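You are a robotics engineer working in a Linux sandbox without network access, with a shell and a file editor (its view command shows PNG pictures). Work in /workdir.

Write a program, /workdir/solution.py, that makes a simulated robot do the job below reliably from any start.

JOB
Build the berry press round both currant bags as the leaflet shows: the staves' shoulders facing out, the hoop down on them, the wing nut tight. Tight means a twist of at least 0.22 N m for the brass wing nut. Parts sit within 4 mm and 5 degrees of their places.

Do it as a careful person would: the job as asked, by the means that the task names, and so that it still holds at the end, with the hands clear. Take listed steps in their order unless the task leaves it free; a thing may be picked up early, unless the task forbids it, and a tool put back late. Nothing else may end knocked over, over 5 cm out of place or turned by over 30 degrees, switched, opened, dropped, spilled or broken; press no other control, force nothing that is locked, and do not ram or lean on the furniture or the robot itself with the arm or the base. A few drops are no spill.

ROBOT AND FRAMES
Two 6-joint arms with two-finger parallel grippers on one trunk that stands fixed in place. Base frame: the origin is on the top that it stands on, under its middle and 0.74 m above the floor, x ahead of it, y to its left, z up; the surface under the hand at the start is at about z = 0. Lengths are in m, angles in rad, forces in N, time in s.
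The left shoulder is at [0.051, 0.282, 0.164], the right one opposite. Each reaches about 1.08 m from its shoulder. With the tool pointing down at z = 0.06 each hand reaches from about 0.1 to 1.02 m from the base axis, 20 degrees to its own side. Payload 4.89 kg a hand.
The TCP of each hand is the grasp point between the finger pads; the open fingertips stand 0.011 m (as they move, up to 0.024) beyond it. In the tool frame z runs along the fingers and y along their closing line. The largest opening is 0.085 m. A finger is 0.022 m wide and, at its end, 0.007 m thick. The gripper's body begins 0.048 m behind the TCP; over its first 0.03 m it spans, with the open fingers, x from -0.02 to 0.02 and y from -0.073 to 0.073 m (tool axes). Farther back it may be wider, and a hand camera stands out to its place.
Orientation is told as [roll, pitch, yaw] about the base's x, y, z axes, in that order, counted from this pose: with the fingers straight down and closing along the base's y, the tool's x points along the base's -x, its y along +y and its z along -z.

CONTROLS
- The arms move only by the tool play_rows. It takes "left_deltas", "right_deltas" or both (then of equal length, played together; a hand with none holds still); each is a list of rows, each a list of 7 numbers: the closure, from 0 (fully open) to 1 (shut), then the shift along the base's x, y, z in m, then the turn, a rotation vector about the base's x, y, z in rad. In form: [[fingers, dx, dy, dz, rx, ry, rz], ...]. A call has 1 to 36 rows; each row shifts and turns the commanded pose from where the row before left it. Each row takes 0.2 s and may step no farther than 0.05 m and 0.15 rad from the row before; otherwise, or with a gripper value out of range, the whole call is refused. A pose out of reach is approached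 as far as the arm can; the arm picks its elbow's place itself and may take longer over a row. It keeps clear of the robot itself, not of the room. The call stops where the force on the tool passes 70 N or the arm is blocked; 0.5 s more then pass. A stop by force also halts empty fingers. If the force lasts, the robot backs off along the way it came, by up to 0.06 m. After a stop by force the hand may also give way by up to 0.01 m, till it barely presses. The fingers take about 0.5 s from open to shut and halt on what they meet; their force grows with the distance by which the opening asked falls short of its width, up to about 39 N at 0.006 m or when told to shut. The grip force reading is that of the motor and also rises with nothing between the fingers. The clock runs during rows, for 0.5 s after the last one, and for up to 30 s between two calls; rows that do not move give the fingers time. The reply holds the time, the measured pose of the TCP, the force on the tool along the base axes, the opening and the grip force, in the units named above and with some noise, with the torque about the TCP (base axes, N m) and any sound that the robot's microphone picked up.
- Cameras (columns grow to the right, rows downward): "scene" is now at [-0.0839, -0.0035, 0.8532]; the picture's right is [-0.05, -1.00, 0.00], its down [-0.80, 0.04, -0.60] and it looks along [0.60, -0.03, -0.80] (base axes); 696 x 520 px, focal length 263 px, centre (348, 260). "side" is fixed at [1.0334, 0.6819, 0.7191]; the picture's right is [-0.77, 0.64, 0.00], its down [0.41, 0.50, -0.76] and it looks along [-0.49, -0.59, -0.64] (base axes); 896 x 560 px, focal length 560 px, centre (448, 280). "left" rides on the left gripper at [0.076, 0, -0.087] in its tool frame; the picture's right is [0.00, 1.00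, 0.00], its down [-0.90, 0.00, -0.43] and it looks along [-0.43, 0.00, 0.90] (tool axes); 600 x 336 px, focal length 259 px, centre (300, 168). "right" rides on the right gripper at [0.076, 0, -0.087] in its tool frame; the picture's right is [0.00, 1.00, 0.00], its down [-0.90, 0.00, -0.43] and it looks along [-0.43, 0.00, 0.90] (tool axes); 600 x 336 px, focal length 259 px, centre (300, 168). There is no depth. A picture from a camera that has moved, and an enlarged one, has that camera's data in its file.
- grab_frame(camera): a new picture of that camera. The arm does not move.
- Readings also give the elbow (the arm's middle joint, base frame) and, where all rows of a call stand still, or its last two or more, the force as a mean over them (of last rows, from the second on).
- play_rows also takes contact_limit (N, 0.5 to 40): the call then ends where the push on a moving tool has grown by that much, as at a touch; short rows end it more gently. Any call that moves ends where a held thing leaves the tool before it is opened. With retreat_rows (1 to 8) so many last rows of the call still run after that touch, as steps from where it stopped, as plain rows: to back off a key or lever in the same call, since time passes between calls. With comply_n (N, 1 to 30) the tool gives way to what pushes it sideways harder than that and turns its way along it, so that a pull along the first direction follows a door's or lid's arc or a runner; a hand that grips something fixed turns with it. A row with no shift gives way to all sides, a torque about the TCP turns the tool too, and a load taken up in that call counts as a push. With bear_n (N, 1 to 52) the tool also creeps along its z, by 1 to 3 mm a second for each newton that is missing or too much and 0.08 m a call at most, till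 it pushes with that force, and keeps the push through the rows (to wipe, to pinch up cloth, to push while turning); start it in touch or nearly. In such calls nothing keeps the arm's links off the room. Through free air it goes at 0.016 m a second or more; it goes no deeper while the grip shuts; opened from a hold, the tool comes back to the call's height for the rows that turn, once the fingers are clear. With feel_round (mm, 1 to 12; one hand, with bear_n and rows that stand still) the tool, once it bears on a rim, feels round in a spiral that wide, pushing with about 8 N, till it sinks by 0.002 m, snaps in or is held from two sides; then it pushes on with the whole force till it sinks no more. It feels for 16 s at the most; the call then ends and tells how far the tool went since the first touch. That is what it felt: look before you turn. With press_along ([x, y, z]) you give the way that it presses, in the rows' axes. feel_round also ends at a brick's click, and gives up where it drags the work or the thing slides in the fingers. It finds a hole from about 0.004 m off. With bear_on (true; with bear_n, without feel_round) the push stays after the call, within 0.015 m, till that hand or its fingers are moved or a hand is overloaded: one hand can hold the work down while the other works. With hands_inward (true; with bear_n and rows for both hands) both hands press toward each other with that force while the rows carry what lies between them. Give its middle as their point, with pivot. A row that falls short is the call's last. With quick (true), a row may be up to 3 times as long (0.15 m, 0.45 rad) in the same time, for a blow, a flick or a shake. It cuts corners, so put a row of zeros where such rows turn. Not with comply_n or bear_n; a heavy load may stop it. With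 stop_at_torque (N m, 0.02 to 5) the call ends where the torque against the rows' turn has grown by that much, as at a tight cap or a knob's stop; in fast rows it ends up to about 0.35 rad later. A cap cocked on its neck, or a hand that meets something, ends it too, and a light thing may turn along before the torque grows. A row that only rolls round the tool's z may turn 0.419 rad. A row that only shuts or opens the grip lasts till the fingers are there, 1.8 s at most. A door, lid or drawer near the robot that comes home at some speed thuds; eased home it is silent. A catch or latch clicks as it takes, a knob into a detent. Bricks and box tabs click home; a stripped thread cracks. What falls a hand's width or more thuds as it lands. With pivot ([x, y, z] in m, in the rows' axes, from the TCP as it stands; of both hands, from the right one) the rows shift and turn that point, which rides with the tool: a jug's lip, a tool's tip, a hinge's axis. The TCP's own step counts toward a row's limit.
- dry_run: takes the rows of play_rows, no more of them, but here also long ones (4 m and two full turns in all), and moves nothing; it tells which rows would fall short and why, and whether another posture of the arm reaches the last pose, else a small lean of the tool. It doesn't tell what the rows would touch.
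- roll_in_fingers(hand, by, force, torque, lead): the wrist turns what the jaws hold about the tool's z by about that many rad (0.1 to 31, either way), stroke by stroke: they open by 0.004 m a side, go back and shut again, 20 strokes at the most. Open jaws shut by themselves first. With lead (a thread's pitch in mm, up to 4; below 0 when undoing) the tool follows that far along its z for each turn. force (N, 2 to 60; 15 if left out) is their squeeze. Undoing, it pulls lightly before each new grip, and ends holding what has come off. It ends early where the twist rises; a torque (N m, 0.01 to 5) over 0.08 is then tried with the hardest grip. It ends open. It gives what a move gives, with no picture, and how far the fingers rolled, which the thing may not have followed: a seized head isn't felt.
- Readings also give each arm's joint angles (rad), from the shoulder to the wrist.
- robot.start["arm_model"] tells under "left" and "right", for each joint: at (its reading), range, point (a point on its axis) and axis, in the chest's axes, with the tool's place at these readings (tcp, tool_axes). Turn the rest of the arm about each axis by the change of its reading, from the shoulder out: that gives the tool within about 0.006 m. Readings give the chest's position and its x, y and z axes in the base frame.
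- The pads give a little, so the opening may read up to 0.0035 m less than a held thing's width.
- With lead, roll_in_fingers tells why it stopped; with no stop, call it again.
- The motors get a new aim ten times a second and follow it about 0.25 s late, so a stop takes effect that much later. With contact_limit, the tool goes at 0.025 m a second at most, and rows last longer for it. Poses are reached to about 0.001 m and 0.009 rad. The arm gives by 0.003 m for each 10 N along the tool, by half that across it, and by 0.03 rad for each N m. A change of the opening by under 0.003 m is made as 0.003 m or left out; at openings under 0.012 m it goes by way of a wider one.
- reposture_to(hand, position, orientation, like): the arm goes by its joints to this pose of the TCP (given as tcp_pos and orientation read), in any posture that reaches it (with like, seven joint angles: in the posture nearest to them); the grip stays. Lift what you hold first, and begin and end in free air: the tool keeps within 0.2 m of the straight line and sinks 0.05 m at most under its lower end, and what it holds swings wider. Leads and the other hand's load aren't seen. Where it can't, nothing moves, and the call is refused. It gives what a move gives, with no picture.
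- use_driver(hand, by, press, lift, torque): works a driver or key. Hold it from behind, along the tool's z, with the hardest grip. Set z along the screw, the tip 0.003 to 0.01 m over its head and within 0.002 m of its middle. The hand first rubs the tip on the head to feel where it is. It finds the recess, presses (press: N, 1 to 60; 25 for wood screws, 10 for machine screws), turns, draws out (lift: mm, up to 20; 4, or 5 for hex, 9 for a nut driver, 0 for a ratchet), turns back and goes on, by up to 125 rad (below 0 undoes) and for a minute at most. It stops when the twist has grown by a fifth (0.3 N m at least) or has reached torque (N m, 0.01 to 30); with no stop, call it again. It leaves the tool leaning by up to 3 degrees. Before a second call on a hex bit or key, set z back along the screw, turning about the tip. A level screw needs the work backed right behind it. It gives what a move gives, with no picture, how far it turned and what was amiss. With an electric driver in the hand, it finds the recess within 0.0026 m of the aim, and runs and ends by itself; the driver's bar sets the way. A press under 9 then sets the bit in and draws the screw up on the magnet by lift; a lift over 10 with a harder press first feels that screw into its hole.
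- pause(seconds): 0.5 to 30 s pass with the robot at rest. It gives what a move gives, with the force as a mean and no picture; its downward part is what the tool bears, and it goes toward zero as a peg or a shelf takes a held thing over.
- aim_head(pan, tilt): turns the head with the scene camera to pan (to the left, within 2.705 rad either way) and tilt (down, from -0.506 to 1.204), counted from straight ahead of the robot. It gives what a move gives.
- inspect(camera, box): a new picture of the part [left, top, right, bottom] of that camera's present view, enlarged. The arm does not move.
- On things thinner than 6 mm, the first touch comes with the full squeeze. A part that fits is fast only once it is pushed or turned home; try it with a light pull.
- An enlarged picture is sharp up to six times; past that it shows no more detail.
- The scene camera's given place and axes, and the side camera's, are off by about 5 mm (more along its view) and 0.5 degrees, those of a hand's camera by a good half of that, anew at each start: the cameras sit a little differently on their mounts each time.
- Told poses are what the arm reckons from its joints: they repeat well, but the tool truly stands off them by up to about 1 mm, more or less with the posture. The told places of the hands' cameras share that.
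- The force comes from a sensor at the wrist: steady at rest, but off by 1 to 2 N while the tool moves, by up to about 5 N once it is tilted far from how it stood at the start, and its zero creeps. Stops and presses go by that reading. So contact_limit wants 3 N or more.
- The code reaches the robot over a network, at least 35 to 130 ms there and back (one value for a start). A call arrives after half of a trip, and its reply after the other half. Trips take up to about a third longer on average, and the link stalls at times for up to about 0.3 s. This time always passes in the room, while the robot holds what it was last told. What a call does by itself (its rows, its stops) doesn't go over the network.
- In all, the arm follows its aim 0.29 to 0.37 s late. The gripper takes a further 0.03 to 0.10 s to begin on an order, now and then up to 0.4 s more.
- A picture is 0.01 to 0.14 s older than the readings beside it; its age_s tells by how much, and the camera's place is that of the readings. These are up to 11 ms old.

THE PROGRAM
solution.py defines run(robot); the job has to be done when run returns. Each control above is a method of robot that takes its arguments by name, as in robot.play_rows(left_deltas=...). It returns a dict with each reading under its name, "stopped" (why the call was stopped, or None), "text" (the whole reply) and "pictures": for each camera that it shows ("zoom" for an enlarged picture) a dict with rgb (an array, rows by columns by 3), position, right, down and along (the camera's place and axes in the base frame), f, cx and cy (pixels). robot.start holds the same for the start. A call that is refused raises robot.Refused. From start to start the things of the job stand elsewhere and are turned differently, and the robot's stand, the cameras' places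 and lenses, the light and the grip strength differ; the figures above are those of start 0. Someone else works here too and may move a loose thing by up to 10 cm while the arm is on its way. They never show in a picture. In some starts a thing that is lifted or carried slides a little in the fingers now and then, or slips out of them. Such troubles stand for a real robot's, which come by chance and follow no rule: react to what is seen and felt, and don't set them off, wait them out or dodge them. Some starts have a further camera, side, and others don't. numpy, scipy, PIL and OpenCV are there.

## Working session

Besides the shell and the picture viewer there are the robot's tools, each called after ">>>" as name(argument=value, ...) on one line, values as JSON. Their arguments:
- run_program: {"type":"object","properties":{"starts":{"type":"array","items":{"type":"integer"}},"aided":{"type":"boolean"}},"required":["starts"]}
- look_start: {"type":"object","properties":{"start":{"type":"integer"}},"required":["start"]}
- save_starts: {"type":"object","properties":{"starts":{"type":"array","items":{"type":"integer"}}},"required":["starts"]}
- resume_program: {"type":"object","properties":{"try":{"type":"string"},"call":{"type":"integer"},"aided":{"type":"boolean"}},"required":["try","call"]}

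Start 0 reads:
clock: 0.0
left_tcp_pos: [0.499, 0.2563, 0.3334]
left_orientation: [0.0, 0.0, 0.0]
left_force: [0.0, 0.0, 0.0]
left_wrist_torque: [0.0, 0.0, 0.0]
left_grip_width: 0.0853
left_gripper_force: 0.0
left_joint angles: [0.066, -0.101, 0.0, 1.702, 1.6, 1.571, 0.066]
left_elbow: [0.0168, 0.416, 0.5871]
right_tcp_pos: [0.5089, -0.2359, 0.3699]
right_orientation: [0.0, 0.0, 0.0]
right_force: [0.0, 0.0, 0.0]
right_wrist_torque: [0.0, 0.0, 0.0]
right_grip_width: 0.0853
right_gripper_force: 0.1
right_joint angles: [0.108, -0.059, 0.0, 1.569, 1.51, 1.571, 0.11]
right_elbow: [0.034, -0.416, 0.588]
chest position: [-0.0001, -0.0001, 0.1639]
chest axes: [[1.0, 0.0, 0.0], [0.0, 1.0, 0.0], [0.0, 0.0, 1.0]]
head pan, tilt: [-0.045, 0.927]
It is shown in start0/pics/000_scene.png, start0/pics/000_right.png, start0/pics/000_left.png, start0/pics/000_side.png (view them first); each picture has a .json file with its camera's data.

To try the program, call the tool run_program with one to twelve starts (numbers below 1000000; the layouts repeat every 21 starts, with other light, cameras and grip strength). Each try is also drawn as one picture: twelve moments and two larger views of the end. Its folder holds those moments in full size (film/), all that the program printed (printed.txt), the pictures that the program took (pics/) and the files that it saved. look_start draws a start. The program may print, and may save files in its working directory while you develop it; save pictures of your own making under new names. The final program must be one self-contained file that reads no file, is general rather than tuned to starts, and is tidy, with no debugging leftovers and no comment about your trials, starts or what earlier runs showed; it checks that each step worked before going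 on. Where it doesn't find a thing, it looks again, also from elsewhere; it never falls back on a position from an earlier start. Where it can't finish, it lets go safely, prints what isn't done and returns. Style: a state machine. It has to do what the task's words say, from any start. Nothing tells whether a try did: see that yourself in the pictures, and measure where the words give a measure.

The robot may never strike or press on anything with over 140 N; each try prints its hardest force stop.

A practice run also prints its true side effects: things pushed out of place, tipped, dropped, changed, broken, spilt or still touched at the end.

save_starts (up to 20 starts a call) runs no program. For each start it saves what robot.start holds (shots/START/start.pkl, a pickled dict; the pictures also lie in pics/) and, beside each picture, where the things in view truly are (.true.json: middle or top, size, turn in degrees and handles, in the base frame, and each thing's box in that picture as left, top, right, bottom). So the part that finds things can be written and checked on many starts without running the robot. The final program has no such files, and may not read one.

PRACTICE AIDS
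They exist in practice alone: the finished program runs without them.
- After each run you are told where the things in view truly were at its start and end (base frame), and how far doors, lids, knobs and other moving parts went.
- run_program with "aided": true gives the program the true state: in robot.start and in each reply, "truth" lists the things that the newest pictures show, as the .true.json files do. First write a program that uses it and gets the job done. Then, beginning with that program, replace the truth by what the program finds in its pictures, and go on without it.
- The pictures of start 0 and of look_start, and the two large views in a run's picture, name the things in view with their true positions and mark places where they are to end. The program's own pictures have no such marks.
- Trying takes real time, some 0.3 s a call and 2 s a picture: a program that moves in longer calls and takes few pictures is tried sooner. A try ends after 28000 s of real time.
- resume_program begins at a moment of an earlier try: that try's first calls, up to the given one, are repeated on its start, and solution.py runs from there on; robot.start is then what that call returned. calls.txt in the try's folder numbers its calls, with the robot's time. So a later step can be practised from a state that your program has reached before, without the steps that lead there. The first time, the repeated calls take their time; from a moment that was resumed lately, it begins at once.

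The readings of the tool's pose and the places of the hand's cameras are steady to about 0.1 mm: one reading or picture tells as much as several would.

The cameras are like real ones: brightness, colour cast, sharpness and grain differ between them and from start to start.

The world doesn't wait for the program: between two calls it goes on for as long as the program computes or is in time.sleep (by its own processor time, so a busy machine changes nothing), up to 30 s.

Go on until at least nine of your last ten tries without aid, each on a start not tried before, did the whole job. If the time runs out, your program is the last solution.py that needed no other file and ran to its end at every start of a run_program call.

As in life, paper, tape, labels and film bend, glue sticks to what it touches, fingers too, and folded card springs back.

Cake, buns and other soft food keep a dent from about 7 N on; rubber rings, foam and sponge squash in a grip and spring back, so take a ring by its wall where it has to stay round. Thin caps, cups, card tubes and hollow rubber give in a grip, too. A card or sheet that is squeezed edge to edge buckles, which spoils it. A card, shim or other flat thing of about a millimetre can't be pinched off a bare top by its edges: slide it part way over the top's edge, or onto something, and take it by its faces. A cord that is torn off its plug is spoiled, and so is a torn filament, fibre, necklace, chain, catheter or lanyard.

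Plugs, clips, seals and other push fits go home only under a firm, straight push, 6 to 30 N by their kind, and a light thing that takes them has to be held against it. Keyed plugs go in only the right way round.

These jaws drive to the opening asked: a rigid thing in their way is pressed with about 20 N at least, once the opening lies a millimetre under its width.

```bash
cd /workdir && ls -laR . | head -50 && cat start0/pics/*.json | head -150
```

```text
.:
total 16
drwxr-xr-x  4 agent agent 4096 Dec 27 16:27 .
drwxr-xr-x 22 root  root  4096 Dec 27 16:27 ..
drwxr-xr-x  2 agent agent 4096 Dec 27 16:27 pics
drwxr-xr-x  3 agent agent 4096 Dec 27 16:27 start0

./pics:
total 8
drwxr-xr-x 2 agent agent 4096 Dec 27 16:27 .
drwxr-xr-x 4 agent agent 4096 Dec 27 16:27 ..

./start0:
total 12
drwxr-xr-x 3 agent agent 4096 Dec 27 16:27 .
drwxr-xr-x 4 agent agent 4096 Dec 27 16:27 ..
drwxr-xr-x 2 agent agent 4096 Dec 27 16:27 pics

./start0/pics:
total 2004
drwxr-xr-x 2 agent agent   4096 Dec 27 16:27 .
drwxr-xr-x 3 agent agent   4096 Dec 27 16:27 ..
-rw-r--r-- 1 agent agent    193 Jan  1  1970 000_left.json
-rw-r--r-- 1 agent agent 294880 Jan  1  1970 000_left.png
-rw-r--r-- 1 agent agent    194 Jan  1  1970 000_right.json
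-rw-r--r-- 1 agent agent 346456 Jan  1  1970 000_right.png
-rw-r--r-- 1 agent agent    200 Jan  1  1970 000_scene.json
-rw-r--r-- 1 agent agent 602383 Jan  1  1970 000_scene.png
-rw-r--r-- 1 agent agent    198 Jan  1  1970 000_side.json
-rw-r--r-- 1 agent agent 777309 Jan  1  1970 000_side.png
{"position": [0.4226, 0.2574, 0.4206], "right": [0.0002, 1.0, 0.0014], "down": [0.9023, -0.0008, 0.431], "along": [0.431, 0.0011, -0.9023], "f": 259.3, "cx": 300.0, "cy": 168.0, "age_s": 0.047}{"position": [0.4329, -0.236, 0.4572], "right": [0.0004, 1.0, 0.0013], "down": [0.9027, -0.001, 0.4304], "along": [0.4304, 0.0009, -0.9027], "f": 259.3, "cx": 300.0, "cy": 168.0, "age_s": 0.047}{"position": [-0.0839, -0.0035, 0.8532], "right": [-0.0454, -0.999, 0.0], "down": [-0.7989, 0.0363, -0.6004], "along": [0.5997, -0.0273, -0.7997], "f": 262.7, "cx": 348.0, "cy": 260.0, "age_s": 0.042}{"position": [1.0334, 0.6819, 0.7191], "right": [-0.7688, 0.6395, 0.0], "down": [0.4124, 0.4958, -0.7643], "along": [-0.4887, -0.5876, -0.6449], "f": 560.1, "cx": 448.0, "cy": 280.0, "age_s": 0.034}
```

View /workdir/start0/pics/000_scene.png

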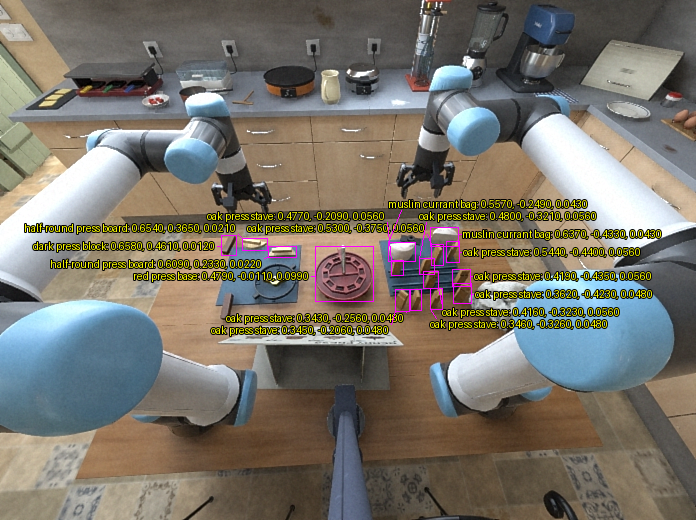

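View /workdir/start0/pics/000_side.png

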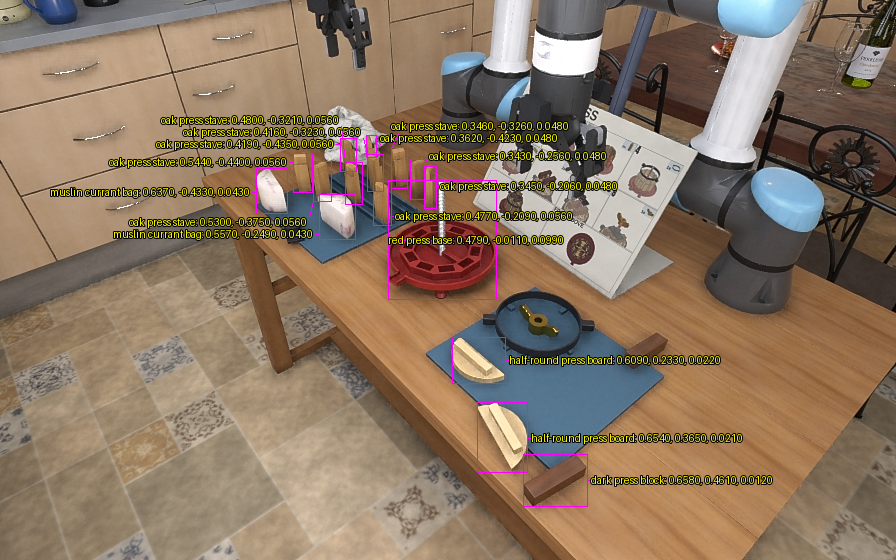

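View /workdir/start0/pics/000_left.png

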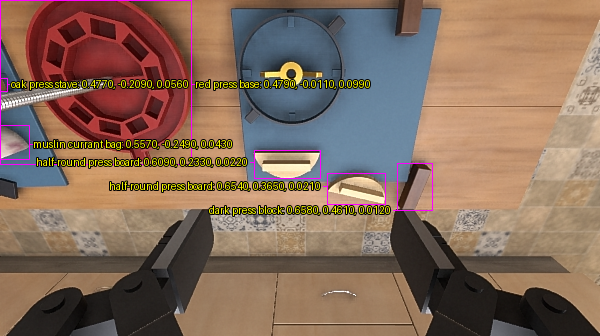

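View /workdir/start0/pics/000_right.png

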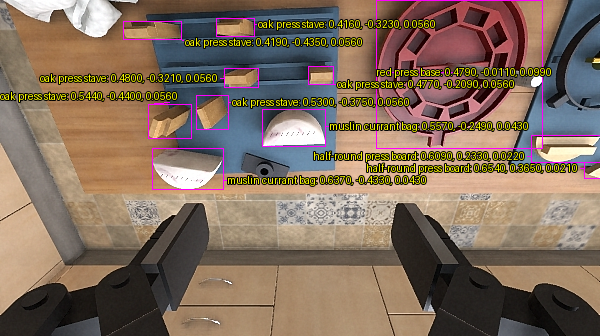

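>>> save_starts(starts=[0,1,2,3,4,5,6,7,8,9,10,11,12,13,14,15,16,17,18,19])

```text
shots/0: start.pkl, pics/000_scene.true.json, pics/000_right.true.json, pics/000_left.true.json, pics/000_side.true.json
shots/1: start.pkl, pics/000_scene.true.json, pics/000_right.true.json, pics/000_left.true.json, pics/000_side.true.json
shots/2: start.pkl, pics/000_scene.true.json, pics/000_right.true.json, pics/000_left.true.json, pics/000_side.true.json
shots/3: start.pkl, pics/000_scene.true.json, pics/000_right.true.json, pics/000_left.true.json, pics/000_side.true.json
shots/4: start.pkl, pics/000_scene.true.json, pics/000_right.true.json, pics/000_left.true.json, pics/000_side.true.json
shots/5: start.pkl, pics/000_scene.true.json, pics/000_right.true.json, pics/000_left.true.json, pics/000_side.true.json
shots/6: start.pkl, pics/000_scene.true.json, pics/000_right.true.json, pics/000_left.true.json, pics/000_side.true.json
shots/7: start.pkl, pics/000_scene.true.json, pics/000_right.true.json, pics/000_left.true.json, pics/000_side.true.json
shots/8: start.pkl, pics/000_scene.true.json, pics/000_right.true.json, pics/000_left.true.json, pics/000_side.true.json
shots/9: start.pkl, pics/000_scene.true.json, pics/000_right.true.json, pics/000_left.true.json, pics/000_side.true.json
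shots/10: start.pkl, pics/000_scene.true.json, pics/000_right.true.json, pics/000_left.true.json, pics/000_side.true.json
shots/11: start.pkl, pics/000_scene.true.json, pics/000_right.true.json, pics/000_left.true.json, pics/000_side.true.json
shots/12: start.pkl, pics/000_scene.true.json, pics/000_right.true.json, pics/000_left.true.json, pics/000_side.true.json
shots/13: start.pkl, pics/000_scene.true.json, pics/000_right.true.json, pics/000_left.true.json, pics/000_side.true.json
shots/14: start.pkl, pics/000_scene.true.json, pics/000_right.true.json, pics/000_left.true.json, pics/000_side.true.json
shots/15: start.pkl, pics/000_scene.true.json, pics/000_right.true.json, pics/000_left.true.json, pics/000_side.true.json
shots/16: start.pkl, pics/000_scene.true.json, pics/000_right.true.json, pics/000_left.true.json, pics/000_side.true.json
shots/17: start.pkl, pics/000_scene.true.json, pics/000_right.true.json, pics/000_left.true.json, pics/000_side.true.json
shots/18: start.pkl, pics/000_scene.true.json, pics/000_right.true.json, pics/000_left.true.json, pics/000_side.true.json
shots/19: start.pkl, pics/000_scene.true.json, pics/000_right.true.json, pics/000_left.true.json, pics/000_side.true.json
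```

```bash
cd /workdir && nproc && free -g && python3 -c "import sys, numpy, scipy, cv2, PIL; print(sys.version, numpy.__version__, scipy.__version__, cv2.__version__, PIL.__version__)"; pip list 2>/dev/null
```

```text
2
               total        used        free      shared  buff/cache   available
Mem:               3           0           3           0           0           3
Swap:              0           0           0
3.13.15 (main, Aug  5 2026, 12:25:43) [GCC 15.3.0] 2.3.5 1.16.1 4.12.0 12.3.0
```

```bash
cd /workdir && ls shots/0 shots/0/pics && cat shots/0/pics/000_scene.true.json && python3 -c "
import pickle
s=pickle.load(open('shots/0/start.pkl','rb'))
for k,v in s.items():
    if k=='pictures':
        for c,p in v.items(): print(c,{a:(b if a!='rgb' else b.shape) for a,b in p.items()})
    else: print(k,':',v)
"
```

```text
shots/0:
pics
start.pkl

shots/0/pics:
000_left.json
000_left.png
000_left.true.json
000_right.json
000_right.png
000_right.true.json
000_scene.json
000_scene.png
000_scene.true.json
000_side.json
000_side.png
000_side.true.json
{"time_s": 0.0, "things": [{"name": "red press base", "centre": [0.479, -0.011, 0.099], "size": [0.216, 0.236, 0.197], "yaw": 94.0, "tilt": 0, "foot_top_z": [0.0, 0.197], "box": [315, 246, 373, 301]}, {"name": "oak press stave", "centre": [0.419, -0.435, 0.056], "size": [0.018, 0.03, 0.096], "yaw": -178.0, "tilt": 0, "foot_top_z": [0.008, 0.104], "box": [452, 269, 470, 286]}, {"name": "oak press stave", "centre": [0.362, -0.423, 0.048], "size": [0.018, 0.03, 0.096], "yaw": 153.0, "tilt": 0, "foot_top_z": [0.0, 0.096], "box": [453, 283, 471, 303]}, {"name": "oak press stave", "centre": [0.416, -0.323, 0.056], "size": [0.018, 0.03, 0.096], "yaw": -178.0, "tilt": 0, "foot_top_z": [0.008, 0.104], "box": [423, 271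, 438, 288]}, {"name": "oak press stave", "centre": [0.343, -0.256, 0.048], "size": [0.018, 0.03, 0.096], "yaw": -91.0, "tilt": 0, "foot_top_z": [0.0, 0.096], "box": [410, 289, 421, 310]}, {"name": "oak press stave", "centre": [0.346, -0.326, 0.048], "size": [0.018, 0.03, 0.096], "yaw": 76.0, "tilt": 0, "foot_top_z": [0.0, 0.096], "box": [430, 288, 442, 309]}, {"name": "oak press stave", "centre": [0.544, -0.44, 0.056], "size": [0.018, 0.03, 0.096], "yaw": 60.0, "tilt": 0, "foot_top_z": [0.008, 0.104], "box": [446, 241, 459, 262]}, {"name": "oak press stave", "centre": [0.53, -0.375, 0.056], "size": [0.018, 0.03, 0.096], "yaw": -77.0, "tilt": 0, "foot_top_z": [0.008, 0.104], "box": [431, 244, 443, 265]}, {"name": "oak press stave", "centre": [0.48, -0.321, 0.056], "size": [0.018, 0.03, 0.096], "yaw": 2.0, "tilt": 0, "foot_top_z": [0.008, 0.104], "box": [419, 258, 434, 274]}, {"name": "oak press stave", "centre": [0.345, -0.206, 0.048], "size": [0.018, 0.03, 0.096], "yaw": 128.0, "tilt": 0, "foot_top_z": [0.0, 0.096], "box": [395, 289, 409, 311]}, {"name": "oak press stave", "centre": [0.477, -0.209, 0.056], "size": [0.018, 0.03, 0.096], "yaw": 2.0, "tilt": 0, "foot_top_z": [0.008, 0.104], "box": [391, 260, 403, 275]}, {"name": "muslin currant bag", "centre": [0.557, -0.249, 0.043], "size": [0.102, 0.044, 0.07], "yaw": 92.0, "tilt": 0, "foot_top_z": [0.008, 0.078], "box": [388, 242, 415, 261]}, {"name": "half-round press board", "centre": [0.654, 0.365, 0.021], "size": [0.111, 0.048, 0.028], "yaw": 74.0, "tilt": 11, "foot_top_z": [0.0, 0.042], "box": [242, 238, 267, 250]}, {"name": "dark press block", "centre": [0.658, 0.461, 0.012], "size": [0.024, 0.09, 0.024], "yaw": 81.0, "tilt": 0, "foot_top_z": [0.0, 0.024], "box": [221, 235, 236, 255]}, {"name": "muslin currant bag",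 "centre": [0.637, -0.433, 0.043], "size": [0.102, 0.044, 0.07], "yaw": -100.0, "tilt": 0, "foot_top_z": [0.008, 0.078], "box": [430, 227, 458, 246]}, {"name": "half-round press board", "centre": [0.609, 0.233, 0.022], "size": [0.111, 0.048, 0.028], "yaw": -90.0, "tilt": 0, "foot_top_z": [0.008, 0.036], "box": [268, 246, 296, 257]}]}stopped : None
text : clock: 0.0
left_tcp_pos: [0.499, 0.2563, 0.3334]
left_orientation: [0.0, 0.0, 0.0]
left_force: [0.0, 0.0, 0.0]
left_wrist_torque: [0.0, 0.0, 0.0]
left_grip_width: 0.0853
left_gripper_force: 0.0
left_joint angles: [0.066, -0.101, 0.0, 1.702, 1.6, 1.571, 0.066]
left_elbow: [0.0168, 0.416, 0.5871]
right_tcp_pos: [0.5089, -0.2359, 0.3699]
right_orientation: [0.0, 0.0, 0.0]
right_force: [0.0, 0.0, 0.0]
right_wrist_torque: [0.0, 0.0, 0.0]
right_grip_width: 0.0853
right_gripper_force: 0.1
right_joint angles: [0.108, -0.059, 0.0, 1.569, 1.51, 1.571, 0.11]
right_elbow: [0.034, -0.416, 0.588]
chest position: [-0.0001, -0.0001, 0.1639]
chest axes: [[1.0, 0.0, 0.0], [0.0, 1.0, 0.0], [0.0, 0.0, 1.0]]
head pan, tilt: [-0.045, 0.927]
clock : 0.0
left_tcp_pos : [0.499, 0.2563, 0.3334]
left_orientation : [0.0, 0.0, 0.0]
left_force : [0.0, 0.0, 0.0]
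left_wrist_torque : [0.0, 0.0, 0.0]
left_grip_width : 0.0853
left_gripper_force : 0.0
left_joint angles : [0.066, -0.101, 0.0, 1.702, 1.6, 1.571, 0.066]
left_elbow : [0.0168, 0.416, 0.5871]
right_tcp_pos : [0.5089, -0.2359, 0.3699]
right_orientation : [0.0, 0.0, 0.0]
right_force : [0.0, 0.0, 0.0]
right_wrist_torque : [0.0, 0.0, 0.0]
right_grip_width : 0.0853
right_gripper_force : 0.1
right_joint angles : [0.108, -0.059, 0.0, 1.569, 1.51, 1.571, 0.11]
right_elbow : [0.034, -0.416, 0.588]
chest position : [-0.0001, -0.0001, 0.1639]
chest axes : [[1.0, 0.0, 0.0], [0.0, 1.0, 0.0], [0.0, 0.0, 1.0]]
head pan, tilt : [-0.045, 0.927]
scene {'position': array([-0.0839, -0.0035,  0.8532]), 'right': array([-0.0454, -0.999 ,  0.    ]), 'down': array([-0.7989,  0.0363, -0.6004]), 'along': array([ 0.5997, -0.0273, -0.7997]), 'f': 262.7, 'cx': 348.0, 'cy': 260.0, 'age_s': 0.042, 'rgb': (520, 696, 3)}
right {'position': array([ 0.4329, -0.236 ,  0.4572]), 'right': array([4.0e-04, 1.0e+00, 1.3e-03]), 'down': array([ 0.9027, -0.001 ,  0.4304]), 'along': array([ 4.304e-01,  9.000e-04, -9.027e-01]), 'f': 259.3, 'cx': 300.0, 'cy': 168.0, 'age_s': 0.047, 'rgb': (336, 600, 3)}
left {'position': array([0.4226, 0.2574, 0.4206]), 'right': array([2.0e-04, 1.0e+00, 1.4e-03]), 'down': array([ 9.023e-01, -8.000e-04,  4.310e-01]), 'along': array([ 0.431 ,  0.0011, -0.9023]), 'f': 259.3, 'cx': 300.0, 'cy': 168.0, 'age_s': 0.047, 'rgb': (336, 600, 3)}
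side {'position': array([1.0334, 0.6819, 0.7191]), 'right': array([-0.7688,  0.6395,  0.    ]), 'down': array([ 0.4124,  0.4958, -0.7643]), 'along': array([-0.4887, -0.5876, -0.6449]), 'f': 560.1, 'cx': 448.0, 'cy': 280.0, 'age_s': 0.034, 'rgb': (560, 896, 3)}
arm_model : {'left': {'at': [0.06667, -0.1014, 0.0, 1.70135, 1.60029, 1.5708, 0.0665], 'range': [[-2.96706, 2.96706], [-1.65806, 1.95477], [0.0, 0.0], [0.03491, 2.86234], [-1.15192, 4.76475], [-2.96706, 2.96706], [-3.05433, 3.05433]], 'point': [[0.06, 0.42, 0.0], [0.0508, 0.2823, 0.0], [0.0508, 0.2823, 0.0], [0.0166, 0.4159, 0.4228], [0.4076, 0.3898, 0.4114], [0.3991, 0.2631, 0.4114], [0.4989, 0.2564, 0.3115]], 'axis': [[0.0, 0.0, -1.0], [0.0666, 0.9978, 0.0], [0.0, 0.0, 0.0], [0.0666, 0.9978, 0.0], [-0.0666, -0.9978, 0.0], [0.9978, -0.0666, 0.0004], [-0.0004, 0.0, 1.0]], 'slides': [False, False, False, False, False, False, False], 'tcp': [0.499, 0.2564, 0.1694], 'tool_axes': [[-1.0, 0.0001, -0.0004], [0.0001, 1.0, 0.0], [0.0004, 0.0, -1.0]]}, 'right': {'at': [0.10908, -0.05882, 0.0, 1.56923, 1.51006, 1.57045, 0.10926], 'range': [[-2.96706, 2.96706], [-1.65806, 1.95477], [0.0, 0.0], [0.03491, 2.86234], [-1.15192, 4.76475], [-2.96706, 2.96706], [-3.05433, 3.05433]], 'point': [[0.06, -0.42, 0.0], [0.045, -0.2828, 0.0], [0.045, -0.2828, 0.0], [0.0344, -0.4158, 0.4243], [0.4234, -0.3732, 0.4479], [0.4095, -0.2469, 0.4479], [0.5089, -0.236, 0.3479]], 'axis': [[0.0, 0.0, 1.0], [-0.1088, 0.9941, 0.0], [0.0, 0.0, 0.0], [-0.1088, 0.9941, 0.0], [0.1088, -0.9941, 0.0], [-0.9941, -0.1088, 0.0004], [-0.0004, 0.0003, -1.0]], 'slides': [False, False, False, False, False, False, False], 'tcp': [0.5089, -0.236, 0.2058], 'tool_axes': [[-1.0, 0.0002, 0.0004], [0.0002, 1.0, 0.0003], [-0.0004, 0.0003, -1.0]]}}
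```

```bash
cd /workdir && python3 -c "
from PIL import Image
im=Image.open('shots/0/pics/000_side.png'); print(im.size)
im.crop((460,90,720,310)).resize((1300,1100),Image.LANCZOS).save('/tmp/leaf.png')
im.crop((230,110,530,310)).resize((1500,1000),Image.LANCZOS).save('/tmp/a.png')
"
```

```text
(896, 560)
```

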